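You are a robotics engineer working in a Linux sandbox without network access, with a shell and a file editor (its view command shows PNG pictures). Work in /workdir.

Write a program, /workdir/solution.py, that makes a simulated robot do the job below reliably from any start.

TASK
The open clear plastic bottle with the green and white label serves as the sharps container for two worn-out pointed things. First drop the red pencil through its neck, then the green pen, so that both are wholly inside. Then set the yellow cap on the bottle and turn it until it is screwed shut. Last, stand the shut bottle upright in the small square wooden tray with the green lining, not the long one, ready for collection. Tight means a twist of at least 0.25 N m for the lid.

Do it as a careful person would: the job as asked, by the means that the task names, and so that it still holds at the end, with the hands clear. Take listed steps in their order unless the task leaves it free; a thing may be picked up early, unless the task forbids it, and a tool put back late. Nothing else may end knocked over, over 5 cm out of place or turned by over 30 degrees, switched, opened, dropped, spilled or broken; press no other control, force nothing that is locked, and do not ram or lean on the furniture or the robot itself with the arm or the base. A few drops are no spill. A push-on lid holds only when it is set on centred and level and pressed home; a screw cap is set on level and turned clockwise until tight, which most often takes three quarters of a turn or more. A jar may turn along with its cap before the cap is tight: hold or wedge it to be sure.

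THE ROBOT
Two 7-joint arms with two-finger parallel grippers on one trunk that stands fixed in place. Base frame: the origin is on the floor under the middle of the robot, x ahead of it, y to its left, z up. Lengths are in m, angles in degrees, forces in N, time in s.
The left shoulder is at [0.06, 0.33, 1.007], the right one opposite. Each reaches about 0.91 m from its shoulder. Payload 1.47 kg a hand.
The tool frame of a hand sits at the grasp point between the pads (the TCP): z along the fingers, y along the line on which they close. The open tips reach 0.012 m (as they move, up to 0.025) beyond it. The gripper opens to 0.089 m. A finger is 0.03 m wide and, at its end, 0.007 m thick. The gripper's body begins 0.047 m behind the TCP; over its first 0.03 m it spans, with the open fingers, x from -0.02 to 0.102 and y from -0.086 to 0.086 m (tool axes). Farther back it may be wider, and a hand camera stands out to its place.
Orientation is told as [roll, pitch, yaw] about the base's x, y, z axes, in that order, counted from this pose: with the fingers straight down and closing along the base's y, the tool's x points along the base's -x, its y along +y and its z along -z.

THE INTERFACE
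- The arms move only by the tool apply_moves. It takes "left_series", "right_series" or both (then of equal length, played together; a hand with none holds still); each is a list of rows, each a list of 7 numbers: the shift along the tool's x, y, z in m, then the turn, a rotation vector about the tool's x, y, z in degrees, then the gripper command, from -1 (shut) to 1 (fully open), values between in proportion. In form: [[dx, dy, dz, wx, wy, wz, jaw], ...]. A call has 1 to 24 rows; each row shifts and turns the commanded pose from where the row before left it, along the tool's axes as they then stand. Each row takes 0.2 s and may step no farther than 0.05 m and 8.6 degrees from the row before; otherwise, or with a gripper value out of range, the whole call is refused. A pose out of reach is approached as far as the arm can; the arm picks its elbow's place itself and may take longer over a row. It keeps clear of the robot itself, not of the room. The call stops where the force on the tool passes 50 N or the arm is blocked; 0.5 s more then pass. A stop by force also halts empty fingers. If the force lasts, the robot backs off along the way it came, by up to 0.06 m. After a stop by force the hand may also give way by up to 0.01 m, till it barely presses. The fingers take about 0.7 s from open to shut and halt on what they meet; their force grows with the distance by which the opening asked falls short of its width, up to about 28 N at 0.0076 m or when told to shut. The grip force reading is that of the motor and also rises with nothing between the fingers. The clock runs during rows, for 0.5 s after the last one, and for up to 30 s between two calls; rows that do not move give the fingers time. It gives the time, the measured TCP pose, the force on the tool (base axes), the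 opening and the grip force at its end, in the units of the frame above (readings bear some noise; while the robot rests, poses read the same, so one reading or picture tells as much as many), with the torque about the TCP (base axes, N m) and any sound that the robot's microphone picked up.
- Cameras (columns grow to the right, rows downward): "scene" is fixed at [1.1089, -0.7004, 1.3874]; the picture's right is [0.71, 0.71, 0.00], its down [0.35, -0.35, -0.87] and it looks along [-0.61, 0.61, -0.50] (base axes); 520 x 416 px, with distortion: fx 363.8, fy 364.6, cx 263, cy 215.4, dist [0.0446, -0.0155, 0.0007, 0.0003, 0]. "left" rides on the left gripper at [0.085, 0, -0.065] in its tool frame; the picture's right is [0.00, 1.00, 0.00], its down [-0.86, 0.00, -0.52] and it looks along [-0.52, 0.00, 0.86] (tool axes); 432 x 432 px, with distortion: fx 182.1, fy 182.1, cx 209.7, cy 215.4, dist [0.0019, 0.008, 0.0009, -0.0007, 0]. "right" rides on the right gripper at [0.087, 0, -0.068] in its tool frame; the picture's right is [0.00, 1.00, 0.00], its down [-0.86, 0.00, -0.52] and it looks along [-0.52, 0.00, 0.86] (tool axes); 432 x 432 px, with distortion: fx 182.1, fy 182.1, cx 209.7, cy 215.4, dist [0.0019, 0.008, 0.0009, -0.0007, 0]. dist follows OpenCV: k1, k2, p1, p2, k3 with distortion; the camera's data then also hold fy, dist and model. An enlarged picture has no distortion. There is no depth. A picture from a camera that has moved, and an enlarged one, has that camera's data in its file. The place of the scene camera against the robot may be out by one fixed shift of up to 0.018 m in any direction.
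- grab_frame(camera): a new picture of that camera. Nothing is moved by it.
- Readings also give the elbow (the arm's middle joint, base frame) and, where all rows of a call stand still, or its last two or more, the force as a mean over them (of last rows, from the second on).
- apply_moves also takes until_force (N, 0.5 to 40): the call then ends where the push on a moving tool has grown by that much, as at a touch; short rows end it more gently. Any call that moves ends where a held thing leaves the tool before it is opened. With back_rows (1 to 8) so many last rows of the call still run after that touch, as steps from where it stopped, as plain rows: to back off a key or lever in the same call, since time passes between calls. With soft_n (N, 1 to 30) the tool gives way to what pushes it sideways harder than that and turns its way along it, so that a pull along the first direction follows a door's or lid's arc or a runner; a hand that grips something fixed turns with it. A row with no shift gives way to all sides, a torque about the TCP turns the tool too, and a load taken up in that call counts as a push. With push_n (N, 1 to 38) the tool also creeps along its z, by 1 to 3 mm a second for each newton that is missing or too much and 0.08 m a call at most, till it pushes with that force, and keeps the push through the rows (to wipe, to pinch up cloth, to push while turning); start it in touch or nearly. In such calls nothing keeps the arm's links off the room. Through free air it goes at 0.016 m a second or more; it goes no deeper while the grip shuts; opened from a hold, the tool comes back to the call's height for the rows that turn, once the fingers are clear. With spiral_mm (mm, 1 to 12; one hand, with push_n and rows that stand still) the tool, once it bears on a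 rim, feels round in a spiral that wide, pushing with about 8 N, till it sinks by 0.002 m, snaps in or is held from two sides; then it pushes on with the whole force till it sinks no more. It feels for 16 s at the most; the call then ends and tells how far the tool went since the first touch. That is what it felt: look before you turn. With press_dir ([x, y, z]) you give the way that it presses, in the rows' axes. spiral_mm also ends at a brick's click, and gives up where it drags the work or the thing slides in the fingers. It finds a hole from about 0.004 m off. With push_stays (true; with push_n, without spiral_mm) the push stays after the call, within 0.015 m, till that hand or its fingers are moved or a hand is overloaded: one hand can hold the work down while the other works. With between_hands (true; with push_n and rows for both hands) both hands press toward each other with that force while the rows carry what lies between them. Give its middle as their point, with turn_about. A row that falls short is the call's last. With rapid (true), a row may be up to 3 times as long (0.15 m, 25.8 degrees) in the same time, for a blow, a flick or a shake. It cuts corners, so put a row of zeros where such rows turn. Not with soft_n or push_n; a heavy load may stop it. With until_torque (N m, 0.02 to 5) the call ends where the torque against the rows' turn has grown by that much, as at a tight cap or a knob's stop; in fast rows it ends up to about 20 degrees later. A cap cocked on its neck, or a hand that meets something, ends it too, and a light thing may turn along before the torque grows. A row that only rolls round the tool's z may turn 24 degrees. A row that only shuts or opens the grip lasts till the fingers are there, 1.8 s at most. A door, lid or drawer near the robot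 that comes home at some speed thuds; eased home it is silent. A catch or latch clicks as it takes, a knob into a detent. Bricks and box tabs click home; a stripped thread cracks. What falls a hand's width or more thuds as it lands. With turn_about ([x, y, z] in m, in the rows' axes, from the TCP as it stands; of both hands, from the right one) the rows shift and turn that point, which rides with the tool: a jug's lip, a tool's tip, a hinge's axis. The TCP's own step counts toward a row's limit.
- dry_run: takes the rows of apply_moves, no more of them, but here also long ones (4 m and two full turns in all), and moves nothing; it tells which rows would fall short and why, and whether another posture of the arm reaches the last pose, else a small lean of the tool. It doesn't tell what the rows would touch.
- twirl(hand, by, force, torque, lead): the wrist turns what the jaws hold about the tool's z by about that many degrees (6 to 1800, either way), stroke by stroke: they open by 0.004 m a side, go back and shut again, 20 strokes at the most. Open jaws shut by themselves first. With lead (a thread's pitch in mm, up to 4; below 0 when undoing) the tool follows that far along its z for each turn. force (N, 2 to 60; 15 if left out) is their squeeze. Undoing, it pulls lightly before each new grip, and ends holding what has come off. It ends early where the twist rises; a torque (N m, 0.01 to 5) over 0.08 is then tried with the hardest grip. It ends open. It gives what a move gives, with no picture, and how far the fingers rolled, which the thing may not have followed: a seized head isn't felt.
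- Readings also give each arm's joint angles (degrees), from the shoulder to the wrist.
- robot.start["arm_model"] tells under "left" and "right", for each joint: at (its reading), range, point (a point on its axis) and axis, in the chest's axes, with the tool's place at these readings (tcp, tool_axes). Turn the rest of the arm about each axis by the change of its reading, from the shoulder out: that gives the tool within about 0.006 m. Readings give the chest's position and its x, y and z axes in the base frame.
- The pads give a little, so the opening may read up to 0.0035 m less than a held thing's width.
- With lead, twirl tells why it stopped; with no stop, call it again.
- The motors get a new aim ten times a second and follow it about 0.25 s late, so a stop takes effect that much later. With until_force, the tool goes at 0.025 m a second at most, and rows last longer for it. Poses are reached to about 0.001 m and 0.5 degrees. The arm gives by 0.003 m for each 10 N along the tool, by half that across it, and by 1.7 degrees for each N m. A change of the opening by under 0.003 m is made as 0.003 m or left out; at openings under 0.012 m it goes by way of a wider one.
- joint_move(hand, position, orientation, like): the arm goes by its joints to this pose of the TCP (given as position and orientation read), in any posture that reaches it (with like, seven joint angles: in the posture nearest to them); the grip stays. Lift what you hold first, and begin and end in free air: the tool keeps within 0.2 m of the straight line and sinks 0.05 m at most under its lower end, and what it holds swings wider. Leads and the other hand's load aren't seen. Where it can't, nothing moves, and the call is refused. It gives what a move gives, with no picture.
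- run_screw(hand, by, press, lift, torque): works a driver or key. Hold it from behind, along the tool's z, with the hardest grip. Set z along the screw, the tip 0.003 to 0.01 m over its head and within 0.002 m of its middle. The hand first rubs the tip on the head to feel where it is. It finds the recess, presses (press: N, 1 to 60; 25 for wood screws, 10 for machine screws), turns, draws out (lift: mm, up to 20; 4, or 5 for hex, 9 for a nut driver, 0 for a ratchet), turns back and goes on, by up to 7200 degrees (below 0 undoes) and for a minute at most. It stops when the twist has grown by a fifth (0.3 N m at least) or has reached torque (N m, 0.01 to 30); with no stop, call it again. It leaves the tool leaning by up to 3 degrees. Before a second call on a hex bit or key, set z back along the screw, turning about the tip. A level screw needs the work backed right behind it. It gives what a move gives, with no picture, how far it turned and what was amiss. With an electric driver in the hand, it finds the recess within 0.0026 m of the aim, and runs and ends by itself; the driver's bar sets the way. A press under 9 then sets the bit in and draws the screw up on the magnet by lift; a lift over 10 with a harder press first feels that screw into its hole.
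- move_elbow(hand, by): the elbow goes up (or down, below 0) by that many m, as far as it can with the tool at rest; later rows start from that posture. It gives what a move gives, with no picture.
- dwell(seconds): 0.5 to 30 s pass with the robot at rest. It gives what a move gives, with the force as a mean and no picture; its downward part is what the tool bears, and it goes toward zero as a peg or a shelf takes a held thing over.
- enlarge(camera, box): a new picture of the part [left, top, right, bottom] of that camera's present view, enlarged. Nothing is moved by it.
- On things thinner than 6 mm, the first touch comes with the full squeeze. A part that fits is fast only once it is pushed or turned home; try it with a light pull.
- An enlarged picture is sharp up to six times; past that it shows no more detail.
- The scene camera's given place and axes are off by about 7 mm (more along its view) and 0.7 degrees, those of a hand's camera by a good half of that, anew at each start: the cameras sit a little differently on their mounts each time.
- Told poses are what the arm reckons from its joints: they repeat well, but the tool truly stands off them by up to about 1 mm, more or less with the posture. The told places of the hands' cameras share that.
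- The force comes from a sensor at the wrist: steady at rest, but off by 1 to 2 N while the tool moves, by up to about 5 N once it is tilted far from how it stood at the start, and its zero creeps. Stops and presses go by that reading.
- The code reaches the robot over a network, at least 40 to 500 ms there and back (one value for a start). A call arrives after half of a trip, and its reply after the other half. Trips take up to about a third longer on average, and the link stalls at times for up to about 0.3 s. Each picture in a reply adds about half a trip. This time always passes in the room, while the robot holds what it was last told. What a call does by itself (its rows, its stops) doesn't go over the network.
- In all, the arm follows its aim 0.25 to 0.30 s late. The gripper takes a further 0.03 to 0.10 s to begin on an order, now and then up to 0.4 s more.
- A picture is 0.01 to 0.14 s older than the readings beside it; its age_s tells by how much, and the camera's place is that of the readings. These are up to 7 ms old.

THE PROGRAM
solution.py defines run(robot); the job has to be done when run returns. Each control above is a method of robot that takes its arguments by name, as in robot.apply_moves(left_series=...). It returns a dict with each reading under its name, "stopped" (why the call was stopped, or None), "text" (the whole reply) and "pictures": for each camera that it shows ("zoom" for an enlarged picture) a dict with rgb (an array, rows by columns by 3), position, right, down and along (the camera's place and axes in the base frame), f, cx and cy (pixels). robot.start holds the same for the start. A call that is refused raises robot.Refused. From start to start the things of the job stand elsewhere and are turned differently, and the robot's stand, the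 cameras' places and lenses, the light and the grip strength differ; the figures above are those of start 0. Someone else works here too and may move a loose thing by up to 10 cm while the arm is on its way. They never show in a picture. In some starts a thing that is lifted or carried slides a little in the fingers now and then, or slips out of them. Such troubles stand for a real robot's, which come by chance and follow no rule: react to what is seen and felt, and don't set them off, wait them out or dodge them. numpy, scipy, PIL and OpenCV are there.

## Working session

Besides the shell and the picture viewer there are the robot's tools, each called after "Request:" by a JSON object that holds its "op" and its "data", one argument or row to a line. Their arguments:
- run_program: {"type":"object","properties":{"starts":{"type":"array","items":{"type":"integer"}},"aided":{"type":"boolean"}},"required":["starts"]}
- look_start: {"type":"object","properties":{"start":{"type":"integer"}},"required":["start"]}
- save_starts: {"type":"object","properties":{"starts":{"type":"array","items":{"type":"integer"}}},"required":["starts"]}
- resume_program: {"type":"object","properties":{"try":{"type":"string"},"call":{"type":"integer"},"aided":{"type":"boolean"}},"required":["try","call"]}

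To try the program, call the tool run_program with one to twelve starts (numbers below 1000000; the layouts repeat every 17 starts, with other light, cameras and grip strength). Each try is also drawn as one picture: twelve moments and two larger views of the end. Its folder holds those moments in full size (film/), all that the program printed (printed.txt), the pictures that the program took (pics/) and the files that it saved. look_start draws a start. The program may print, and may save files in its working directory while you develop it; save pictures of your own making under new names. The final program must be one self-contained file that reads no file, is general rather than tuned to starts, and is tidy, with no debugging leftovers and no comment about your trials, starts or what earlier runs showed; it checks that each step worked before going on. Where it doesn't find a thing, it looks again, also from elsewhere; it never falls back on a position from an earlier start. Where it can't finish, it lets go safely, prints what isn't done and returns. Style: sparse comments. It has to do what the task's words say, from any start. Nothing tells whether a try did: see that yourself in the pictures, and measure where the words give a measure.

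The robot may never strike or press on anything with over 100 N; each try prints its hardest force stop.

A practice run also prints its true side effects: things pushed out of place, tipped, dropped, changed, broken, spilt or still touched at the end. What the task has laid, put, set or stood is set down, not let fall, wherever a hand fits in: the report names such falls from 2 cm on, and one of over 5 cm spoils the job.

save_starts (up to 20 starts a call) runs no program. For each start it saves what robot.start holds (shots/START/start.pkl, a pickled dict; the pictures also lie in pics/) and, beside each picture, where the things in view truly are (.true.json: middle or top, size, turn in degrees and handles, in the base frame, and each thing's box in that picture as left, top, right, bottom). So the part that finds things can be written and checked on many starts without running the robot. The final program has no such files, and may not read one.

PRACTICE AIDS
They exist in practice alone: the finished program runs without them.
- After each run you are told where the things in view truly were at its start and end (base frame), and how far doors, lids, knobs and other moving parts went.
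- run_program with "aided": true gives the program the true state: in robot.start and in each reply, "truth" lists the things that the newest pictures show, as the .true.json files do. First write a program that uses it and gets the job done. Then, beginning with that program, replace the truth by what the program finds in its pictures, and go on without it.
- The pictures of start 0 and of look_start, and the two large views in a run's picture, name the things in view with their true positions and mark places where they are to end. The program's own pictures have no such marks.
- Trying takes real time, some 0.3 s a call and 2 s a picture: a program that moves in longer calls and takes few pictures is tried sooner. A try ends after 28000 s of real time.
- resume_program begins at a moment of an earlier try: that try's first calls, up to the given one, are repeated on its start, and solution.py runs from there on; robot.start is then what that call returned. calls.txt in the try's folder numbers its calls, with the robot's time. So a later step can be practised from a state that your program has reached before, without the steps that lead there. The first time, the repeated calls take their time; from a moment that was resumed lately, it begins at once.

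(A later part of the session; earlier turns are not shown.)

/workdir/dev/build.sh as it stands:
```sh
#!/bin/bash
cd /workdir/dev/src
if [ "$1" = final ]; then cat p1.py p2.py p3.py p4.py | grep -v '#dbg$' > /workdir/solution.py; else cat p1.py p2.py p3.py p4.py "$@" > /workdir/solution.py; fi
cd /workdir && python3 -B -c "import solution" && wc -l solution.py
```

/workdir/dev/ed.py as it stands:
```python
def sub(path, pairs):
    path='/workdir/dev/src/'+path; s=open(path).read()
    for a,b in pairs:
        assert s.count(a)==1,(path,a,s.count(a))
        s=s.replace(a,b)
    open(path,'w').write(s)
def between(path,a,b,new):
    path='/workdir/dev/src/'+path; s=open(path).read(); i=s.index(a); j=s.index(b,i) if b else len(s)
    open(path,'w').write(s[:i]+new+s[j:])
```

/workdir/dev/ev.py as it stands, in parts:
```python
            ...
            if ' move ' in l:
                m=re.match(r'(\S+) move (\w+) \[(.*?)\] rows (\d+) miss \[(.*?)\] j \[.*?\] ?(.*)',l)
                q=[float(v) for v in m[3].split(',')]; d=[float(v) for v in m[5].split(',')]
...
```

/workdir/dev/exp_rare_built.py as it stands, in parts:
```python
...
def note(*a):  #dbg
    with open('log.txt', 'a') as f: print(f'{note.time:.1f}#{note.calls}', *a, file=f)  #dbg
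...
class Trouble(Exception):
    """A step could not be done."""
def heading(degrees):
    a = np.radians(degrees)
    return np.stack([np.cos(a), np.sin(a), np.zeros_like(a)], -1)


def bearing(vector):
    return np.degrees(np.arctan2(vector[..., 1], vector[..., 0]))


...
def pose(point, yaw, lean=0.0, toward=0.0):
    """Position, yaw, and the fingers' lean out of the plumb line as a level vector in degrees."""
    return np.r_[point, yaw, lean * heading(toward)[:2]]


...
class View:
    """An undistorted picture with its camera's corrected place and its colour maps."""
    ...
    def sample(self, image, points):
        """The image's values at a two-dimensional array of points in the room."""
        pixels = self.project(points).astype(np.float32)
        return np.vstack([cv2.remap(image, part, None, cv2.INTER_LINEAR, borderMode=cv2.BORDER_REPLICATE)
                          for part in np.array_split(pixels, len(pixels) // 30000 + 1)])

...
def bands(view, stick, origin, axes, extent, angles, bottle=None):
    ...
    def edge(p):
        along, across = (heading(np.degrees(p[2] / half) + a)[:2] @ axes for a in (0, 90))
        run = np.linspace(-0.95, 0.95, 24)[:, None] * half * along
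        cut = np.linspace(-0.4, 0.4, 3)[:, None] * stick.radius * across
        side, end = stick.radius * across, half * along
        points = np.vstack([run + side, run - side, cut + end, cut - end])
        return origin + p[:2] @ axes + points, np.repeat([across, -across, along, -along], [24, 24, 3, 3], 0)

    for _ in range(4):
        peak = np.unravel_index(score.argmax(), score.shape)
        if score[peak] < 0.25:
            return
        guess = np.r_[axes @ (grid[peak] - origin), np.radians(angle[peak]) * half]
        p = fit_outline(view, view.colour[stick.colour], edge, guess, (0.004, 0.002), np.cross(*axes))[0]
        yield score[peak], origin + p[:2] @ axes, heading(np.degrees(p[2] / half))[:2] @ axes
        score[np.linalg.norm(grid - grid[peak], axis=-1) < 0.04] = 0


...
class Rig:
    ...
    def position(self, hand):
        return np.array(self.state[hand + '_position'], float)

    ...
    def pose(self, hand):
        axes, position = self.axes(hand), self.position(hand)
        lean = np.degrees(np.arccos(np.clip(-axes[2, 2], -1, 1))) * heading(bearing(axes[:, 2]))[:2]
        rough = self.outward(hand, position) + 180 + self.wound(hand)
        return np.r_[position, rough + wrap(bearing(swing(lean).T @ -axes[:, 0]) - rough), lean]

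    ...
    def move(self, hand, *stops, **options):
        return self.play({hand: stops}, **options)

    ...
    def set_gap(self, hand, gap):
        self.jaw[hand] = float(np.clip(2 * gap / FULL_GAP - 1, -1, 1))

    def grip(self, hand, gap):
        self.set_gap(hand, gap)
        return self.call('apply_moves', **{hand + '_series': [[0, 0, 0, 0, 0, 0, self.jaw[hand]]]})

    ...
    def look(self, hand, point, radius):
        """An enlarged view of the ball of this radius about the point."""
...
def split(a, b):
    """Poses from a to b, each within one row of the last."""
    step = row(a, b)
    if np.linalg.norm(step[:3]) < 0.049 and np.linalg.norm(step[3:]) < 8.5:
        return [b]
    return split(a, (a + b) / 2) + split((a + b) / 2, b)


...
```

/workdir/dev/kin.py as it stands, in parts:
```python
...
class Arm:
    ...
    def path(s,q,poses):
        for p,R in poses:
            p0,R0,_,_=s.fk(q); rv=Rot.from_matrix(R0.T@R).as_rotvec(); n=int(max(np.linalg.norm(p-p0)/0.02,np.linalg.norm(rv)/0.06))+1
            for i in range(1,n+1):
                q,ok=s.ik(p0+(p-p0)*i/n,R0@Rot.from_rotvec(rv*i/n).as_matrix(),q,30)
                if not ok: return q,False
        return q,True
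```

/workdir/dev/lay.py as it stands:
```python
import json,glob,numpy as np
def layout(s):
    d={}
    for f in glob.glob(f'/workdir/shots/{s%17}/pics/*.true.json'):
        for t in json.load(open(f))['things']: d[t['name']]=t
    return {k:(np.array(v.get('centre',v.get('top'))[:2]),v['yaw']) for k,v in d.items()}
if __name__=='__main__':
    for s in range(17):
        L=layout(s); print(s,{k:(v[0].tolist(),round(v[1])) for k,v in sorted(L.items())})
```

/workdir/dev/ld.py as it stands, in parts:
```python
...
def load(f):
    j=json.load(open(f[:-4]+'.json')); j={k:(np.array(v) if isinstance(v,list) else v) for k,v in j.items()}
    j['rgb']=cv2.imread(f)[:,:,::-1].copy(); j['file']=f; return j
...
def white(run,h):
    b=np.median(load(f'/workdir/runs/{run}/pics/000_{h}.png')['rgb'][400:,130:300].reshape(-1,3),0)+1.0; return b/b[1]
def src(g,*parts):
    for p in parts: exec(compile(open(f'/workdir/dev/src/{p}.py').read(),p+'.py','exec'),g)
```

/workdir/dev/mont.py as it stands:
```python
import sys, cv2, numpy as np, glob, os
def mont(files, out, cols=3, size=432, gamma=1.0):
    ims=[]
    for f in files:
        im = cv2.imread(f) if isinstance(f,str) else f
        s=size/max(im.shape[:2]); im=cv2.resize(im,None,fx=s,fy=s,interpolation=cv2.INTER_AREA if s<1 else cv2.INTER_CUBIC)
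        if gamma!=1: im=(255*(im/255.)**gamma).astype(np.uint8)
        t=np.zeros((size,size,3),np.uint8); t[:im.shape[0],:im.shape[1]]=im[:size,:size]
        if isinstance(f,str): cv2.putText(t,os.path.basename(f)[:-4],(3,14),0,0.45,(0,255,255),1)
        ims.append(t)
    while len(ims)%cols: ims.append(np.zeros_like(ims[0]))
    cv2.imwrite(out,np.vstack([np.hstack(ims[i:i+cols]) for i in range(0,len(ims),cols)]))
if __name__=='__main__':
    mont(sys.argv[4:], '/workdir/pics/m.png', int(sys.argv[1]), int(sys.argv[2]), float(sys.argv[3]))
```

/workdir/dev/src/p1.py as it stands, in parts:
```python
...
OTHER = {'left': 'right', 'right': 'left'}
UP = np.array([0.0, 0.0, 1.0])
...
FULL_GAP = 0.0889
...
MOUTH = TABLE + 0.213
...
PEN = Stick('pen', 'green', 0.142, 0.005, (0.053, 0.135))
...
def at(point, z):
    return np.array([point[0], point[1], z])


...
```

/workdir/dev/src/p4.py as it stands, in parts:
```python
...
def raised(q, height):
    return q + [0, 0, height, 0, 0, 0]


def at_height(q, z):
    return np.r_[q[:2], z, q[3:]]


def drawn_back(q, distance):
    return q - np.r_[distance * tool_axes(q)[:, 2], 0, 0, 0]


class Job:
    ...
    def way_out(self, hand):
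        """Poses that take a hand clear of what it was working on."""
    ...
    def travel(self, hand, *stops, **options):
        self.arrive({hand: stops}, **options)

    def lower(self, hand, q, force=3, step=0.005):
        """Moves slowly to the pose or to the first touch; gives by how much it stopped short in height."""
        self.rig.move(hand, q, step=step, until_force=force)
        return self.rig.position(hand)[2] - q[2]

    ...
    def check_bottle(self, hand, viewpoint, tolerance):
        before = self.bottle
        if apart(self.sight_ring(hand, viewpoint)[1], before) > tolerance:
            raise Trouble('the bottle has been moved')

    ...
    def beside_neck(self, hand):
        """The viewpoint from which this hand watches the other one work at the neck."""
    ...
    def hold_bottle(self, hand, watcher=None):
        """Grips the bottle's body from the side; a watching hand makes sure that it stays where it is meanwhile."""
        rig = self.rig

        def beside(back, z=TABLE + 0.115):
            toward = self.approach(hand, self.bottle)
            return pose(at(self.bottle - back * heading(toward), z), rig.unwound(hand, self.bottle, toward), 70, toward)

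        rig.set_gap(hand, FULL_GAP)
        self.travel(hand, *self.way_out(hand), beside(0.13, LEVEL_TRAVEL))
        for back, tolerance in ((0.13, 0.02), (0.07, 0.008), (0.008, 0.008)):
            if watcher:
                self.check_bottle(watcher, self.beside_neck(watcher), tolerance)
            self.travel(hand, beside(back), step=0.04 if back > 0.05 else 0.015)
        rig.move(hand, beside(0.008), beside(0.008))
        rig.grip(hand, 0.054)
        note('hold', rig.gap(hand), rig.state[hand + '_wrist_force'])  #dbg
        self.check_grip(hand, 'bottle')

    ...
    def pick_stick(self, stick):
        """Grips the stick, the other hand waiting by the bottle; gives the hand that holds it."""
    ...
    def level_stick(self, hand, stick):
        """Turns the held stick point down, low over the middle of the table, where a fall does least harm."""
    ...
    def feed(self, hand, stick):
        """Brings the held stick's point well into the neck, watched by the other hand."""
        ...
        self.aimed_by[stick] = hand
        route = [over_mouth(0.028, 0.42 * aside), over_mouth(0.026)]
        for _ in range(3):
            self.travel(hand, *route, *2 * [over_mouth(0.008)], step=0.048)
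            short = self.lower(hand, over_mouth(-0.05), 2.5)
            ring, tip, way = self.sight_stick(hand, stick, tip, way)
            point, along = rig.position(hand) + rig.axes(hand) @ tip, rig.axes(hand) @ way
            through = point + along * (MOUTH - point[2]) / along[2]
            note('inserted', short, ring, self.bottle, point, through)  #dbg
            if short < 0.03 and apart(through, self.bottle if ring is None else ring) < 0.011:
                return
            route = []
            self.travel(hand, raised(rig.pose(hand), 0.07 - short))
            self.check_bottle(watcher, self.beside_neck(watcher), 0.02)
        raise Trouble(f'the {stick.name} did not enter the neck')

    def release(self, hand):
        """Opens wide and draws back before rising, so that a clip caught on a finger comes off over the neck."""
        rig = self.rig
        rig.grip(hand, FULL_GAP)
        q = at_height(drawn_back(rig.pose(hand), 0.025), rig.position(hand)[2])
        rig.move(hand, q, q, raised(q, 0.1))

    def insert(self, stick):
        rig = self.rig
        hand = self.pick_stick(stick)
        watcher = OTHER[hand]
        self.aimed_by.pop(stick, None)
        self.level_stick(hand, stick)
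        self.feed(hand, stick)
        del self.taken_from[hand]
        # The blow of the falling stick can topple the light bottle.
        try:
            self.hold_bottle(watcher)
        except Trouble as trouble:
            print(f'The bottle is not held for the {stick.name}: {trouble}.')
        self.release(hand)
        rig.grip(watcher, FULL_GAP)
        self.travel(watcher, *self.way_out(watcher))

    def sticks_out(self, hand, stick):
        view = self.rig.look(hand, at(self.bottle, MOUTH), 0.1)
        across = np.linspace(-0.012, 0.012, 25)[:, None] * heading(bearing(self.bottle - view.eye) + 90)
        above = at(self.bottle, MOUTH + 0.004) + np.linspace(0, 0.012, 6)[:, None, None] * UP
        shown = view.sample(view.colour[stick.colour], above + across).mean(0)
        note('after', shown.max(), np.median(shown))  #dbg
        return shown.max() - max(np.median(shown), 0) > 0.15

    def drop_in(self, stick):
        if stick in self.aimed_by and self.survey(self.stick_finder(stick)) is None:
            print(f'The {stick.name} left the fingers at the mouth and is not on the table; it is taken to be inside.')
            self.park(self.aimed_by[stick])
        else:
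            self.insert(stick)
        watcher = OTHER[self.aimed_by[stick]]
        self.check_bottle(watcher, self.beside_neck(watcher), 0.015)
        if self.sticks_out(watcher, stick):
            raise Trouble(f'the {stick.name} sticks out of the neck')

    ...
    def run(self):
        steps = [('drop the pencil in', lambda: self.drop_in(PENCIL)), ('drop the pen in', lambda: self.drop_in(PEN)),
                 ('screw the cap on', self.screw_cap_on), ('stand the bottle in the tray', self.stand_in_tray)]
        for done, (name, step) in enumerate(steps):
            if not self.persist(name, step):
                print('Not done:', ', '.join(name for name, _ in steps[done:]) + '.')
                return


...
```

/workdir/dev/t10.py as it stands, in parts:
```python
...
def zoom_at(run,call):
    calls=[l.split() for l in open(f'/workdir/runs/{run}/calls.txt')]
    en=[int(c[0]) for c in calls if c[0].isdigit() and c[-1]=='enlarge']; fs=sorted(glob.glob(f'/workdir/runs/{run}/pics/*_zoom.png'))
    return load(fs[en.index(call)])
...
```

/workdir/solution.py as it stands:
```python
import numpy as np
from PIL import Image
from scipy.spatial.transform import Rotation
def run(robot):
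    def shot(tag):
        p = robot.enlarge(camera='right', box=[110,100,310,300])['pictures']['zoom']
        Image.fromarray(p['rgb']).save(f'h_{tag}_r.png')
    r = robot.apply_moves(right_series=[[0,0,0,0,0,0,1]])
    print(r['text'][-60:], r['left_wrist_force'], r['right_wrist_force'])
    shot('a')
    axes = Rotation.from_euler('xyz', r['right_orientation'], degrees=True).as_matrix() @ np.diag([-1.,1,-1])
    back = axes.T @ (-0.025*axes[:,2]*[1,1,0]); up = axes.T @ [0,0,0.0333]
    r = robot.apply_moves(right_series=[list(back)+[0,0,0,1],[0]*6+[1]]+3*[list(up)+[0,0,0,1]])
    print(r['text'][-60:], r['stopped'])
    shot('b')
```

Request:
{"op": "resume_program", "data": {
  "try": "032_start94",
  "call": 186
}}

```text
start 94: the program ran to its end; ended at 357 s after 4 calls; force stops 0; side effects: water is still touched; picture: runs/034_start94/film.png
truly, at the start (base frame, m): pencil middle [0.549, -0.186, 0.754], turned -129.0 degrees; water bottle middle [0.575, 0.104, 0.856], turned 174.0 degrees; pen middle [0.53, -0.091, 0.755], turned -178.0 degrees; weighing tray top [0.546, 0.302, 0.755], turned -109.0 degrees
truly, at the end (base frame, m): pencil middle [0.579, 0.103, 0.84], turned 143.0 degrees; water bottle middle [0.574, 0.102, 0.857], turned 173.0 degrees; pen middle [0.557, 0.1, 0.991], turned 4.0 degrees; weighing tray top [0.546, 0.302, 0.755], turned -109.0 degrees; lid middle [0.63, 0.17, 0.756], turned -90.0 degrees; weighing tray middle [0.546, 0.302, 0.758], turned -109.0 degrees; score card middle [0.81, 0.01, 0.75], turned -86.0 degrees; eraser middle [0.765, -0.085, 0.756], turned -15.0 degrees; clock rocker middle [0.819, -0.22, 0.813], turned to -6.0 degrees (shut -6.0, open 6.0); chess clock middle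 [0.813, -0.22, 0.779], turned -90.0 degrees
truly, parts that move: clock rocker turns from -6 (shut) to 6 (open) degrees: -6 at the start, -6 to -6 on the way, -6 at the end
st axes: [[1.0, 0.0, 0.0], [0.0, 1.0, 0.0], [0.0, 0.0, 1.0]] [-0.2, 0.4, -0.1] [0.3, -0.3, -0.3]
st axes: [[1.0, 0.0, 0.0], [0.0, 1.0, 0.0], [0.0, 0.0, 1.0]] None
```

```bash
cd /workdir && python3 dev/mont.py 3 500 0.8 runs/034_start94/h_[ab]_r.png $(ls runs/034_start94/film/*.png | tail -1)
```

```text
(no output)
```

View /workdir/pics/m.png

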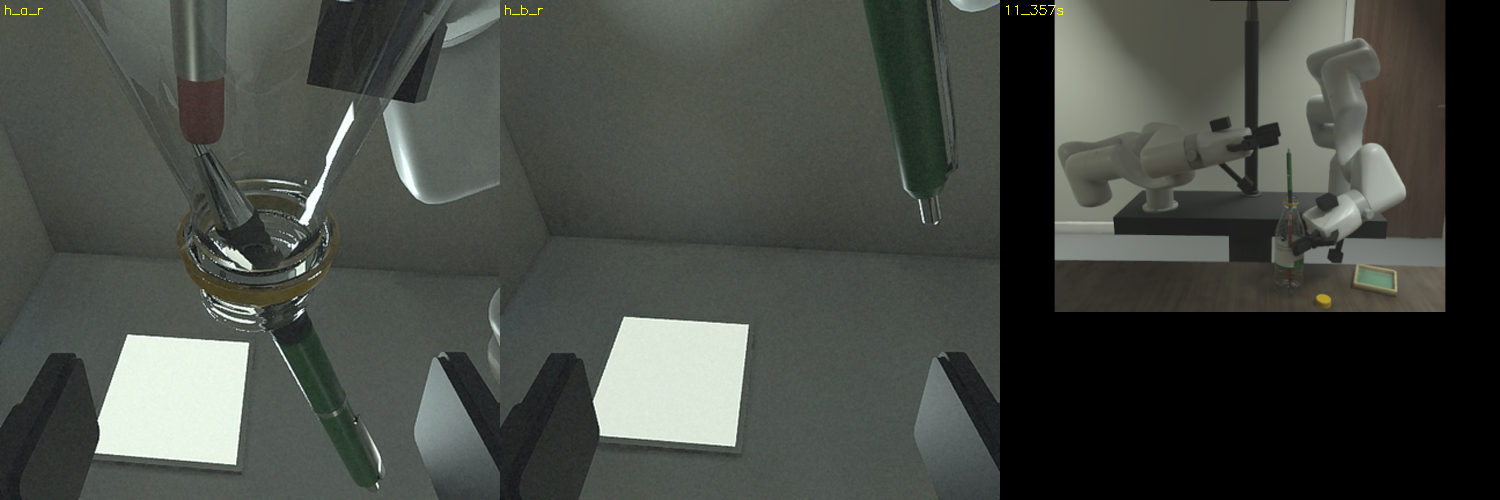

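```bash
cd /workdir && cat dev/src/x_slide.py dev/src/x_cap.py; ls shots | head -50 | tr '\n' ' '; cat dev/ld.py
```

```text
def run(robot):
    job = Job(robot); rig = job.rig
    def truth(name, hand):
        r = rig.call('grab_frame', camera='scene')
        for t in r['truth']['things'] if isinstance(r['truth'], dict) else r['truth']:
            if t['name'] == name:
                c = np.array(t.get('centre', t.get('top')))
                note('truth', name, np.round(rig.axes(hand).T @ (c - rig.position(hand)) * 1e3, 1), round(wrap(t['yaw'] - rig.pose(hand)[3])), 'gap', rig.gap(hand), rig.state[hand + '_grasp_force'], np.round(rig.position(hand), 3), t.get('size'))
                return
        note('truth none', rig.gap(hand))
    job.survey(lambda v: v)
    job.park('right')
    goal = at(job.bottle, TABLE)
    held = job.take_bottle('left', goal)
    truth('water bottle', 'left')
    for i in range(12):
        q = held + [0, 0.06 * (i % 2), 0.04 + 0.05 * (i > 3), 0, 0, 0]
        q2 = held + [0, 0.06 * (1 - i % 2), 0.04 + 0.05 * (i > 3), 0, 0, 0]
        s = rig.move('left', q, q2, q, step=0.015)
        truth('water bottle', 'left')
        if s: break
    rig.look('left', job.bottle, 0.1)
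    job.let_go()


def run(robot):
    job = Job(robot)
    job.survey()
    job.measure_neck('left')
    job.persist('screw the cap on', job.screw_cap_on) and job.persist('stand the bottle in the tray', job.stand_in_tray)
0 1 10 11 12 13 14 15 16 2 3 4 5 6 7 8 9 import json,glob,cv2,numpy as np,sys,os
sys.path.insert(0,'/workdir/dev')
from lay import layout
np.set_printoptions(precision=3,suppress=True,linewidth=200)
def load(f):
    j=json.load(open(f[:-4]+'.json')); j={k:(np.array(v) if isinstance(v,list) else v) for k,v in j.items()}
    j['rgb']=cv2.imread(f)[:,:,::-1].copy(); j['file']=f; return j
def zooms(run): return [load(f) for f in sorted(glob.glob(f'/workdir/runs/{run}/pics/*_zoom.png'))]
def white(run,h):
    b=np.median(load(f'/workdir/runs/{run}/pics/000_{h}.png')['rgb'][400:,130:300].reshape(-1,3),0)+1.0; return b/b[1]
def src(g,*parts):
    for p in parts: exec(compile(open(f'/workdir/dev/src/{p}.py').read(),p+'.py','exec'),g)
```

Request:
{"op": "save_starts", "data": {
  "starts": [94]
}}

```text
shots/94: start.pkl, pics/000_scene.true.json, pics/000_right.true.json, pics/000_left.true.json
```

```bash
cd /workdir && python3 - <<'E'
import sys; sys.path.insert(0,'dev')
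from ed import *
between('p4.py','    def release(self, hand):','    def insert(self, stick):','''    def sticks_out(self, hand, stick, height=0.016):
        """Whether the stick's colour shows anywhere up to this height over the mouth."""
        view = self.rig.look(hand, at(self.bottle, MOUTH), 0.1)
        across = np.linspace(-0.75, 0.75, 25)[:, None] * height * heading(bearing(self.bottle - view.eye) + 90)
        above = at(self.bottle, MOUTH) + np.arange(0.004, height, 0.002)[:, None, None] * UP
        shown = ndimage.uniform_filter1d(view.sample(view.colour[stick.colour], above + across), 6, axis=0)
        note('after', hand, shown.max(), np.median(shown))  #dbg
        return shown.max() - max(np.median(shown), 0) > 0.15

    def release(self, hand, stick):
        """Lets the stick fall; where it hangs on a finger or wedges in the neck, the fingers work it loose."""
        rig = self.rig
        for gap in 3 * (0.04, FULL_GAP, 0.018):
            rig.grip(hand, gap)
            if not self.sticks_out(hand, stick, 0.04):
                break
        rig.set_gap(hand, max(gap, 0.04))
        q = at_height(drawn_back(rig.pose(hand), 0.02), rig.position(hand)[2])
        rig.move(hand, q, q, raised(q, 0.1))

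''')
s=open('dev/src/p4.py').read()
i=s.index('    def sticks_out(self, hand, stick):'); j=s.index('    def drop_in(self, stick):')
s=s[:i]+s[j:]
s=s.replace('self.release(hand)','self.release(hand, stick)')
open('dev/src/p4.py','w').write(s)
E
sed -n '/def sticks_out/,/# The cap/p' dev/src/p4.py
cat > dev/src/x_rel.py <<'E'


def run(robot):
    import pickle
    class Fake:
        Refused = robot.Refused
        start = pickle.load(open('/workdir/shots/94/start.pkl', 'rb'))
        def __getattr__(self, k): return getattr(robot, k)
    job = Job(Fake())
    job.rig.state.update(robot.start)
    job.bottle = np.array([0.5724, 0.1029, 0.9475])
    job.release('right', PEN)
    print(open('log.txt').read())
E
dev/build.sh x_rel.py
```

```text
    def sticks_out(self, hand, stick, height=0.016):
        """Whether the stick's colour shows anywhere up to this height over the mouth."""
        view = self.rig.look(hand, at(self.bottle, MOUTH), 0.1)
        across = np.linspace(-0.75, 0.75, 25)[:, None] * height * heading(bearing(self.bottle - view.eye) + 90)
        above = at(self.bottle, MOUTH) + np.arange(0.004, height, 0.002)[:, None, None] * UP
        shown = ndimage.uniform_filter1d(view.sample(view.colour[stick.colour], above + across), 6, axis=0)
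        note('after', hand, shown.max(), np.median(shown))  #dbg
        return shown.max() - max(np.median(shown), 0) > 0.15

    def release(self, hand, stick):
        """Lets the stick fall; where it hangs on a finger or wedges in the neck, the fingers work it loose."""
        rig = self.rig
        for gap in 3 * (0.04, FULL_GAP, 0.018):
            rig.grip(hand, gap)
            if not self.sticks_out(hand, stick, 0.04):
                break
        rig.set_gap(hand, max(gap, 0.04))
        q = at_height(drawn_back(rig.pose(hand), 0.02), rig.position(hand)[2])
        rig.move(hand, q, q, raised(q, 0.1))

    def insert(self, stick):
        rig = self.rig
        hand = self.pick_stick(stick)
        watcher = OTHER[hand]
        self.aimed_by.pop(stick, None)
        self.level_stick(hand, stick)
        self.feed(hand, stick)
        del self.taken_from[hand]
        # The blow of the falling stick can topple the light bottle.
        try:
            self.hold_bottle(watcher)
        except Trouble as trouble:
            print(f'The bottle is not held for the {stick.name}: {trouble}.')
        self.release(hand, stick)
        rig.grip(watcher, FULL_GAP)
        self.travel(watcher, *self.way_out(watcher))

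    def drop_in(self, stick):
        if stick in self.aimed_by and self.survey(self.stick_finder(stick)) is None:
            print(f'The {stick.name} left the fingers at the mouth and is not on the table; it is taken to be inside.')
            self.park(self.aimed_by[stick])
        else:
            self.insert(stick)
        watcher = OTHER[self.aimed_by[stick]]
        self.check_bottle(watcher, self.beside_neck(watcher), 0.015)
        if self.sticks_out(watcher, stick):
            raise Trouble(f'the {stick.name} sticks out of the neck')

    # The cap
1271 solution.py
```

Request:
{"op": "resume_program", "data": {
  "try": "032_start94",
  "call": 186
}}

```text
start 94: the program ran to its end; ended at 360 s after 7 calls; force stops 0; side effects: water is still touched; picture: runs/036_start94/film.png
truly, at the start (base frame, m): pencil middle [0.549, -0.186, 0.754], turned -129.0 degrees; water bottle middle [0.575, 0.104, 0.856], turned 174.0 degrees; pen middle [0.53, -0.091, 0.755], turned -178.0 degrees; weighing tray top [0.546, 0.302, 0.755], turned -109.0 degrees
truly, at the end (base frame, m): pencil middle [0.574, 0.109, 0.84], turned -70.0 degrees; water bottle middle [0.574, 0.102, 0.857], turned 173.0 degrees; pen middle [0.572, 0.086, 0.991], turned 85.0 degrees; weighing tray top [0.546, 0.302, 0.755], turned -109.0 degrees; lid middle [0.63, 0.17, 0.756], turned -90.0 degrees; weighing tray middle [0.546, 0.302, 0.758], turned -109.0 degrees; score card middle [0.81, 0.01, 0.75], turned -86.0 degrees; eraser middle [0.765, -0.085, 0.756], turned -15.0 degrees; clock rocker middle [0.819, -0.22, 0.813], turned to -6.0 degrees (shut -6.0, open 6.0); chess clock middle [0.813, -0.22, 0.779], turned -90.0 degrees
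truly, parts that move: clock rocker turns from -6 (shut) to 6 (open) degrees: -6 at the start, -6 to -6 on the way, -6 at the end
354.2#2 after right 0.18678439 -0.027251137
356.0#4 after right 0.21399702 -0.016142517
357.9#6 after right 0.12971045 -0.025137786
360.0#7 move right [0.57, 0.067, 1.094, 84.985, 8.932, 103.916] rows 5 miss [-0.9, -0.1, 0.7, 0.1, -0.2, -0.1] j [-39, 100, 100, 117, 2, 9, 86]
```

```bash
cd /workdir && python3 dev/mont.py 3 560 0.7 runs/036_start94/pics/*zoom.png; ls runs/036_start94/pics
```

```text
224_zoom.json
224_zoom.png
226_zoom.json
226_zoom.png
228_zoom.json
228_zoom.png
```

View /workdir/pics/m.png

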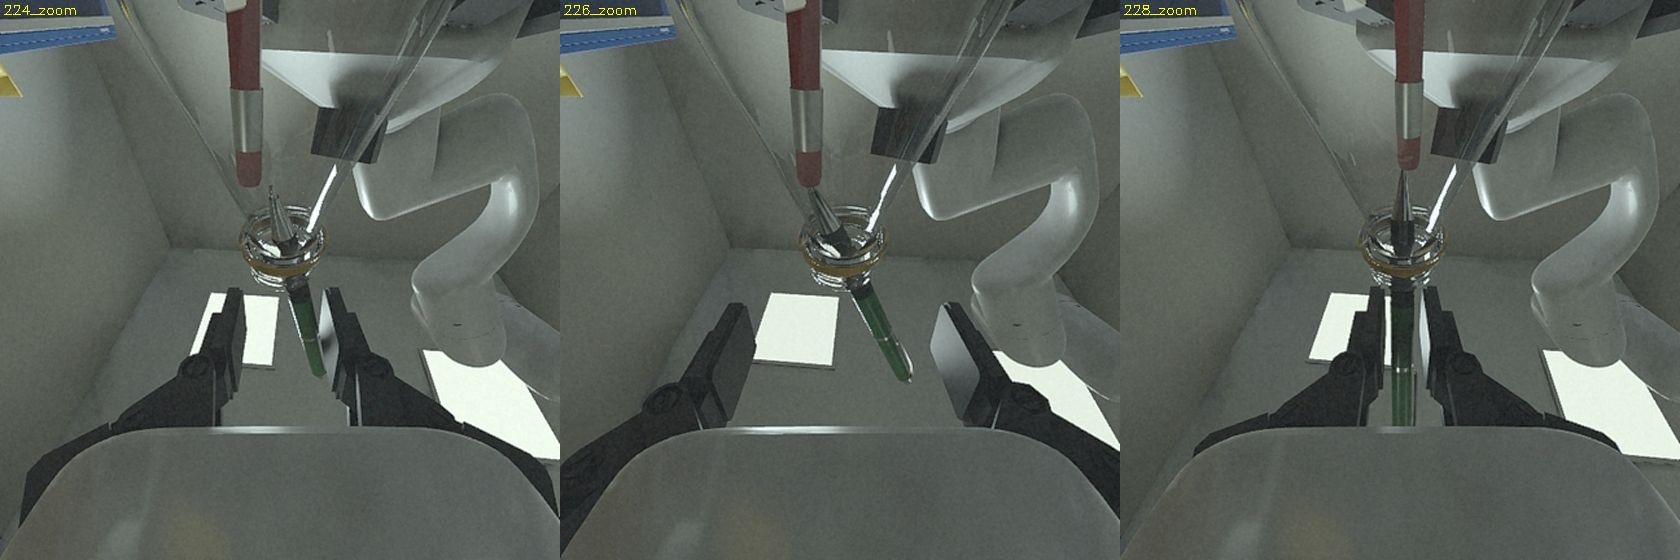

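```bash
cd /workdir && python3 - <<'E'
import sys; sys.path.insert(0,'dev')
from ed import *
between('p4.py','    def sticks_out(self, hand, stick, height=0.016):','    def drop_in(self, stick):','''    def release(self, hand):
        """Lets the stick fall; one that hangs on a finger or stands in the neck is taken anew and fed in deeper."""
        rig, q = self.rig, self.rig.pose(hand)
        for gap in (0.04, 0.04, FULL_GAP, 0.04):
            if 'thud' not in rig.grip(hand, gap)['text']:
                rig.move(hand, q)
                rig.grip(hand, 0.0)
                note('no thud', rig.gap(hand))  #dbg
            if not 0.003 < rig.gap(hand) < 0.02:
                del self.taken_from[hand]
                rig.set_gap(hand, 0.04)
                rig.move(hand, raised(q, 0.1))
                return
            rig.move(hand, raised(q, 0.006))
            self.lower(hand, at_height(q, MOUTH + 0.021), 2.5)

    def insert(self, stick):
        rig = self.rig
        hand = self.pick_stick(stick)
        watcher = OTHER[hand]
        self.aimed_by.pop(stick, None)
        self.level_stick(hand, stick)
        self.feed(hand, stick)
        # The blow of the falling stick can topple the light bottle.
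        try:
            self.hold_bottle(watcher)
        except Trouble as trouble:
            print(f'The bottle is not held for the {stick.name}: {trouble}.')
        self.release(hand)
        rig.grip(watcher, FULL_GAP)
        self.travel(watcher, *self.way_out(watcher))
        if hand in self.taken_from:
            raise Trouble(f'the {stick.name} would not fall')

    def sticks_out(self, hand, stick):
        """Whether a thin streak of the stick's colour shows over the mouth."""
        view = self.rig.look(hand, at(self.bottle, MOUTH), 0.1)
        across = np.arange(-0.03, 0.0305, 0.001)[:, None] * heading(bearing(self.bottle - view.eye) + 90)
        above = at(self.bottle, MOUTH) + np.arange(0.004, 0.034, 0.002)[:, None, None] * UP
        shown = ndimage.uniform_filter1d(view.sample(view.colour[stick.colour], above + across), 6, axis=0)
        streak = shown[:, 11:-11] - np.maximum(np.maximum(shown[:, :-22], shown[:, 22:]), 0)
        note('after', streak.max())  #dbg
        return streak.max() > 0.15

''')
E
cat > dev/src/x_rel.py <<'E'


def run(robot):
    import pickle
    class Fake:
        Refused = robot.Refused
        start = pickle.load(open('/workdir/shots/94/start.pkl', 'rb'))
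        def __getattr__(self, k): return getattr(robot, k)
    job = Job(Fake())
    job.rig.state.update(robot.start)
    job.bottle = np.array([0.5724, 0.1029, 0.9475])
    job.taken_from['right'] = None
    job.release('right')
    print(open('log.txt').read(), job.taken_from)
E
dev/build.sh x_rel.py
```

```text
1279 solution.py
```

Request:
{"op": "resume_program", "data": {
  "try": "032_start94",
  "call": 186
}}

```text
start 94: the program ran to its end; ended at 368 s after 12 calls; force stops 0; side effects: water is still touched; picture: runs/037_start94/film.png
truly, at the start (base frame, m): pencil middle [0.549, -0.186, 0.754], turned -129.0 degrees; water bottle middle [0.575, 0.104, 0.856], turned 174.0 degrees; pen middle [0.53, -0.091, 0.755], turned -178.0 degrees; weighing tray top [0.546, 0.302, 0.755], turned -109.0 degrees
truly, at the end (base frame, m): pencil middle [0.577, 0.099, 0.84], turned 99.0 degrees; water bottle middle [0.574, 0.102, 0.857], turned 173.0 degrees; pen middle [0.572, 0.112, 0.823], turned -153.0 degrees; weighing tray top [0.546, 0.302, 0.755], turned -109.0 degrees; lid middle [0.63, 0.17, 0.756], turned -90.0 degrees; weighing tray middle [0.546, 0.302, 0.758], turned -109.0 degrees; score card middle [0.81, 0.01, 0.75], turned -86.0 degrees; eraser middle [0.765, -0.085, 0.756], turned -15.0 degrees; clock rocker middle [0.819, -0.22, 0.813], turned to -6.0 degrees (shut -6.0, open 6.0); chess clock middle [0.813, -0.22, 0.779], turned -90.0 degrees
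truly, parts that move: clock rocker turns from -6 (shut) to 6 (open) degrees: -6 at the start, -6 to -6 on the way, -6 at the end
355.2#2 move right [0.572, 0.086, 0.994, 85.316, 8.357, 103.663] rows 1 miss [-0.4, 0.1, -0.2, -0.2, 0.4, 0.3] j [-37, 113, 94, 114, -9, 12, 82] 
356.6#3 no thud 0.0096
357.6#4 move right [0.572, 0.086, 1.0, 85.316, 8.357, 103.663] rows 1 miss [0.2, 0.4, 0.2, 0.2, -0.3, 0.2] j [-37, 112, 94, 113, -8, 12, 82] 
359.1#5 move right [0.572, 0.086, 0.984, 85.316, 8.357, 103.663] rows 4 miss [0.1, -0.3, -0.3, -0.1, 0.2, -0.2] j [-38, 112, 93, 113, -4, 12, 78] 
361.3#7 move right [0.572, 0.086, 0.994, 85.316, 8.357, 103.663] rows 1 miss [-0.1, -0.1, 0.3, 0.3, -0.5, 0.2] j [-38, 111, 94, 113, -4, 13, 78] 
362.8#8 no thud 0.0096
363.7#9 move right [0.572, 0.086, 1.0, 85.316, 8.357, 103.663] rows 1 miss [0.2, -0.1, -0.2, -0.1, 0.2, 0.2] j [-37, 111, 94, 114, -4, 12, 79] 
365.3#10 move right [0.572, 0.086, 0.984, 85.316, 8.357, 103.663] rows 4 miss [-0.3, -0.1, -0.1, -0.1, 0.3, -0.2] j [-38, 112, 93, 113, -4, 12, 78] 
366.8#11 ['heard: thud']
368.2#12 move right [0.572, 0.086, 1.094, 85.316, 8.357, 103.663] rows 3 miss [-0.2, 0.0, 0.4, 0.0, 0.2, -0.1] j [-36, 99, 100, 114, 2, 8, 86] 
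 {}
```

```bash
cd /workdir && dev/build.sh x_rel.py && sed -i 's/for gap in (0.04, 0.04, FULL_GAP, 0.04):/for gap in 4 * [FULL_GAP]:/' solution.py && grep -n "for gap in" solution.py
```

```text
1279 solution.py
1039:        for gap in 4 * [FULL_GAP]:
```

Request:
{"op": "resume_program", "data": {
  "try": "032_start94",
  "call": 186
}}

```text
start 94: the program ran to its end; ended at 363 s after 7 calls; force stops 0; side effects: water is still touched; picture: runs/038_start94/film.png
truly, at the start (base frame, m): pencil middle [0.549, -0.186, 0.754], turned -129.0 degrees; water bottle middle [0.575, 0.104, 0.856], turned 174.0 degrees; pen middle [0.53, -0.091, 0.755], turned -178.0 degrees; weighing tray top [0.546, 0.302, 0.755], turned -109.0 degrees
truly, at the end (base frame, m): pencil middle [0.568, 0.103, 0.84], turned 40.0 degrees; water bottle middle [0.574, 0.102, 0.857], turned 173.0 degrees; pen middle [0.577, 0.097, 0.822], turned 27.0 degrees; weighing tray top [0.546, 0.302, 0.755], turned -109.0 degrees; lid middle [0.63, 0.17, 0.756], turned -90.0 degrees; weighing tray middle [0.546, 0.302, 0.758], turned -109.0 degrees; score card middle [0.81, 0.01, 0.75], turned -86.0 degrees; eraser middle [0.765, -0.085, 0.756], turned -15.0 degrees; clock rocker middle [0.819, -0.22, 0.813], turned to -6.0 degrees (shut -6.0, open 6.0); chess clock middle [0.813, -0.22, 0.779], turned -90.0 degrees
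truly, parts that move: clock rocker turns from -6 (shut) to 6 (open) degrees: -6 at the start, -6 to -6 on the way, -6 at the end
355.4#2 move right [0.572, 0.086, 0.994, 85.316, 8.357, 103.663] rows 1 miss [-0.2, 1.0, 0.6, 0.1, -0.2, -0.1] j [-37, 112, 94, 113, -8, 12, 82] 
356.9#3 no thud 0.01
357.9#4 move right [0.572, 0.086, 1.0, 85.316, 8.357, 103.663] rows 1 miss [-0.2, -0.5, -0.5, 0.1, -0.2, -0.1] j [-37, 112, 94, 113, -8, 12, 82] 
359.5#5 move right [0.572, 0.086, 0.984, 85.316, 8.357, 103.663] rows 4 miss [0.3, -0.3, -0.2, 0.1, -0.2, -0.1] j [-38, 112, 93, 113, -4, 13, 78] 
361.1#6 ['heard: thud']
362.4#7 move right [0.572, 0.086, 1.094, 85.316, 8.357, 103.663] rows 3 miss [-0.2, -0.2, -0.0, 0.5, -0.4, 0.2] j [-36, 100, 100, 114, 2, 8, 85] 
 {}
```

```bash
cd /workdir && python3 - <<'E'
import sys; sys.path.insert(0,'dev')
from ed import *
sub('p4.py',[("""        for gap in (0.04, 0.04, FULL_GAP, 0.04):
            if 'thud' not in rig.grip(hand, gap)['text']:""","""        for _ in range(4):
            if 'thud' not in rig.grip(hand, FULL_GAP)['text']:"""),
("""                rig.set_gap(hand, 0.04)
                rig.move(hand, raised(q, 0.1))""","""                rig.set_gap(hand, FULL_GAP)
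                rig.move(hand, raised(q, 0.1))""")])
E
cat > dev/t20.py <<'E'
import sys,re; sys.path.insert(0,'dev')
from ld import *
g=globals(); src(g,'p1','p2')
def zoom_at(run,call):
    calls=[l.split() for l in open(f'/workdir/runs/{run}/calls.txt')]
    en=[int(c[0]) for c in calls if c[0].isdigit() and c[-1]=='enlarge']; fs=sorted(glob.glob(f'/workdir/runs/{run}/pics/*_zoom.png'))
    return load(fs[en.index(call)])
def streak(view,bottle,stick):
    across = np.arange(-0.03, 0.0305, 0.001)[:, None] * heading(bearing(bottle - view.eye) + 90)
    above = at(bottle, MOUTH) + np.arange(0.004, 0.034, 0.002)[:, None, None] * UP
    shown = ndimage.uniform_filter1d(view.sample(view.colour[stick.colour], above + across), 6, axis=0)
    return (shown[:, 11:-11] - np.maximum(np.maximum(shown[:, :-22], shown[:, 22:]), 0)).max()
neg=[];pos=[]
for f in sorted(glob.glob('runs/0[123]*/log.txt')):
    run=f.split('/')[1]
    if int(run[:3])<14 or int(run[:3])>32: continue
    L=open(f).read().split('\n')
    for i,l in enumerate(L):
        try:
            if ' after ' in l and 'DONE drop' in L[i+1]:
                call=int(l.split('#')[1].split()[0]); m=re.search(r'near (\w+) bottle \S+ \[(.*?)\]',L[i-1])
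                stick=PEN if 'the pen in' in L[i+1] else PENCIL
                b=np.array(m.group(2).split(),float)
                v=View(zoom_at(run,call),np.zeros(6),white(run,m.group(1)))
                neg.append((round(float(streak(v,b,stick)),3),run,call,stick.name))
            if ' inserted ' in l:
                call=int(l.split('#')[1].split()[0]); bs=re.findall(r'\[(.*?)\]',l)
                b=np.array(bs[-3].split(),float)
                name=[x for x in L[:i] if ' took pen' in x][-1].split()[2]
                stick=PEN if name=='pen' else PENCIL
                p=zoom_at(run,call)
                v=View(p,np.zeros(6),white(run,'left'))
                pos.append((round(float(streak(v,b,stick)),3),run,call,stick.name))
        except Exception as e: print(run,repr(e)[:80])
print(len(neg),sorted(neg)[::-1][:10]); print(len(pos),sorted(pos)[:10], np.median([p[0] for p in pos]))
E
python3 dev/t20.py 2>&1 | tail -20
```

```text
014_start53 AttributeError("'NoneType' object has no attribute 'group'")
014_start55 AttributeError("'NoneType' object has no attribute 'group'")
014_start55 AttributeError("'NoneType' object has no attribute 'group'")
015_start24 AttributeError("'NoneType' object has no attribute 'group'")
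015_start56 AttributeError("'NoneType' object has no attribute 'group'")
015_start56 AttributeError("'NoneType' object has no attribute 'group'")
015_start57 AttributeError("'NoneType' object has no attribute 'group'")
015_start57 AttributeError("'NoneType' object has no attribute 'group'")
015_start58 AttributeError("'NoneType' object has no attribute 'group'")
015_start58 AttributeError("'NoneType' object has no attribute 'group'")
015_start59 AttributeError("'NoneType' object has no attribute 'group'")
015_start59 AttributeError("'NoneType' object has no attribute 'group'")
015_start62 AttributeError("'NoneType' object has no attribute 'group'")
015_start62 AttributeError("'NoneType' object has no attribute 'group'")
015_start64 AttributeError("'NoneType' object has no attribute 'group'")
015_start64 AttributeError("'NoneType' object has no attribute 'group'")
015_start65 AttributeError("'NoneType' object has no attribute 'group'")
015_start65 AttributeError("'NoneType' object has no attribute 'group'")
72 [(0.203, '032_start95', 181, 'pencil'), (0.143, '019_start81', 126, 'pen'), (0.137, '032_start87', 155, 'pen'), (0.135, '021_start70', 97, 'pen'), (0.135, '018_start70', 97, 'pen'), (0.124, '032_start95', 256, 'pen'), (0.086, '032_start94', 149, 'pencil'), (0.079, '018_start70', 54, 'pencil'), (0.073, '019_start80', 55, 'pencil'), (0.072, '019_start81', 59, 'pencil')]
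115 [(-0.004, '032_start94', 172, 'pen'), (0.095, '032_start94', 178, 'pen'), (0.157, '032_start87', 138, 'pen'), (0.174, '018_start70', 80, 'pen'), (0.201, '021_start70', 80, 'pen'), (0.217, '032_start87', 132, 'pen'), (0.218, '019_start71', 81, 'pen'), (0.224, '014_start53', 143, 'pen'), (0.229, '032_start88', 196, 'pen'), (0.23, '019_start72', 137, 'pen')] 0.444
```

```bash
cd /workdir && python3 - <<'E'
import sys,glob; sys.path.insert(0,'dev')
from mont import mont
def f(run,call):
    calls=[l.split() for l in open(f'/workdir/runs/{run}/calls.txt')]
    en=[int(c[0]) for c in calls if c[0].isdigit() and c[-1]=='enlarge']; fs=sorted(glob.glob(f'/workdir/runs/{run}/pics/*_zoom.png'))
    return fs[en.index(call)]
mont([f(*a) for a in [('032_start95',181),('019_start81',126),('032_start87',155),('021_start70',97),('032_start95',256),('018_start70',80)]],'pics/m.png',3,420,0.8)
E
```

```text
(no output)
```

View /workdir/pics/m.png

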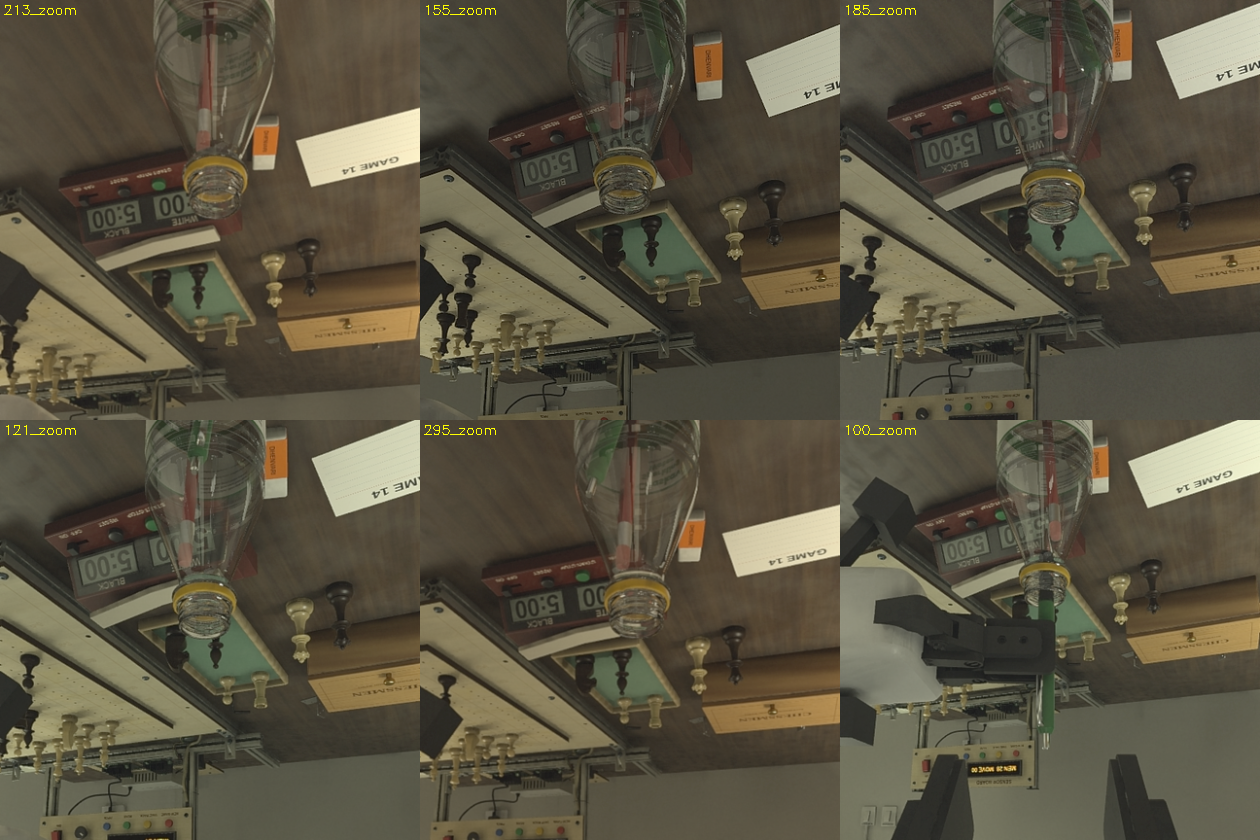

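```bash
cd /workdir && python3 - <<'E'
import sys; sys.path.insert(0,'dev')
from ed import *
between('p4.py','    def sticks_out(self, hand, stick):','    def drop_in(self, stick):','''    def sticks_out(self, hand, stick):
        """Whether a long, thin streak of the stick's colour rises from the mouth."""
        view = self.rig.look(hand, at(self.bottle, MOUTH), 0.1)
        across = heading(bearing(self.bottle - view.eye) + 90)
        slants = UP + np.linspace(-0.6, 0.6, 41)[:, None] * across
        lines = at(self.bottle, MOUTH) + np.linspace(0.02, 0.06, 16)[:, None, None] * slants
        middle, *flanks = (view.sample(view.colour[stick.colour], lines + d * across) for d in (0, -0.012, 0.012))
        note('after', np.percentile(middle - np.maximum(*flanks), 20, axis=0).max())  #dbg
        return np.percentile(middle - np.maximum(*flanks), 20, axis=0).max() > 0.1

''')
s=open('dev/t20.py').read()
i=s.index('    across ='); j=s.index('neg=[]')
s=s[:i]+'''    across = heading(bearing(bottle - view.eye) + 90)
    slants = UP + np.linspace(-0.6, 0.6, 41)[:, None] * across
    lines = at(bottle, MOUTH) + np.linspace(0.02, 0.06, 16)[:, None, None] * slants
    middle, *flanks = (view.sample(view.colour[stick.colour], lines + d * across) for d in (0, -0.012, 0.012))
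    return np.percentile(middle - np.maximum(*flanks), 20, axis=0).max()
'''+s[j:]
open('dev/t20.py','w').write(s)
E
python3 dev/t20.py 2>&1 | tail -2 | head -1
cat > dev/src/x_rel.py <<'E'


def run(robot):
    import pickle
    class Fake:
        Refused = robot.Refused
        start = pickle.load(open('/workdir/shots/94/start.pkl', 'rb'))
        def __getattr__(self, k): return getattr(robot, k)
    job = Job(Fake()); rig = job.rig
    rig.state.update(robot.start)
    job.bottle = np.array([0.5724, 0.1029, 0.9475])
    rig.jaw['left'] = 0.2
    rig.grip('right', FULL_GAP)
    q = at_height(drawn_back(rig.pose('right'), 0.08), rig.position('right')[2])
    rig.move('right', q, raised(q, 0.1))
    rig.grip('left', FULL_GAP)
    job.travel('left', *job.way_out('left'))
    job.check_bottle('left', job.beside_neck('left'), 0.015)
    print(job.sticks_out('left', PEN), open('log.txt').read()[-60:])
E
dev/build.sh x_rel.py
```

```text
72 [(0.029, '032_start95', 181, 'pencil'), (0.006, '018_start68', 126, 'pen'), (0.001, '032_start99', 161, 'pen'), (-0.0, '023_start89', 110, 'pencil'), (0.0, '021_start68', 125, 'pen'), (-0.0, '019_start72', 54, 'pencil'), (-0.001, '019_start82', 95, 'pen'), (-0.003, '019_start74', 92, 'pen'), (-0.003, '018_start68', 57, 'pencil'), (-0.004, '021_start70', 54, 'pencil')]
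1284 solution.py
```

Request:
{"op": "resume_program", "data": {
  "try": "032_start94",
  "call": 186
}}

```text
start 94: the program ran to its end; ended at 372 s after 9 calls; force stops 0; side effects: none; picture: runs/039_start94/film.png
truly, at the start (base frame, m): pencil middle [0.549, -0.186, 0.754], turned -129.0 degrees; water bottle middle [0.575, 0.104, 0.856], turned 174.0 degrees; pen middle [0.53, -0.091, 0.755], turned -178.0 degrees; weighing tray top [0.546, 0.302, 0.755], turned -109.0 degrees
truly, at the end (base frame, m): pencil middle [0.579, 0.103, 0.84], turned 145.0 degrees; water bottle middle [0.574, 0.102, 0.856], turned 173.0 degrees; pen middle [0.556, 0.1, 0.99], turned 4.0 degrees; weighing tray top [0.546, 0.302, 0.755], turned -109.0 degrees; lid middle [0.63, 0.17, 0.756], turned -90.0 degrees; eraser middle [0.765, -0.085, 0.756], turned -15.0 degrees; weighing tray middle [0.546, 0.302, 0.758], turned -109.0 degrees; score card middle [0.81, 0.01, 0.75], turned -86.0 degrees; clock rocker middle [0.819, -0.22, 0.813], turned to -6.0 degrees (shut -6.0, open 6.0)
truly, parts that move: clock rocker turns from -6 (shut) to 6 (open) degrees: -6 at the start, -6 to -6 on the way, -6 at the end
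True 666666666667 0.0005018121890596386
370.6#9 after 0.33607852
```

```bash
cd /workdir && dev/build.sh final && awk 'length>120' solution.py | wc -l; grep -n "dbg\|note(" solution.py; python3 -m pyflakes solution.py 2>&1 | head; cp solution.py dev/final_v8.py
```

```text
1228 solution.py
0
python3.13: No module named pyflakes
```

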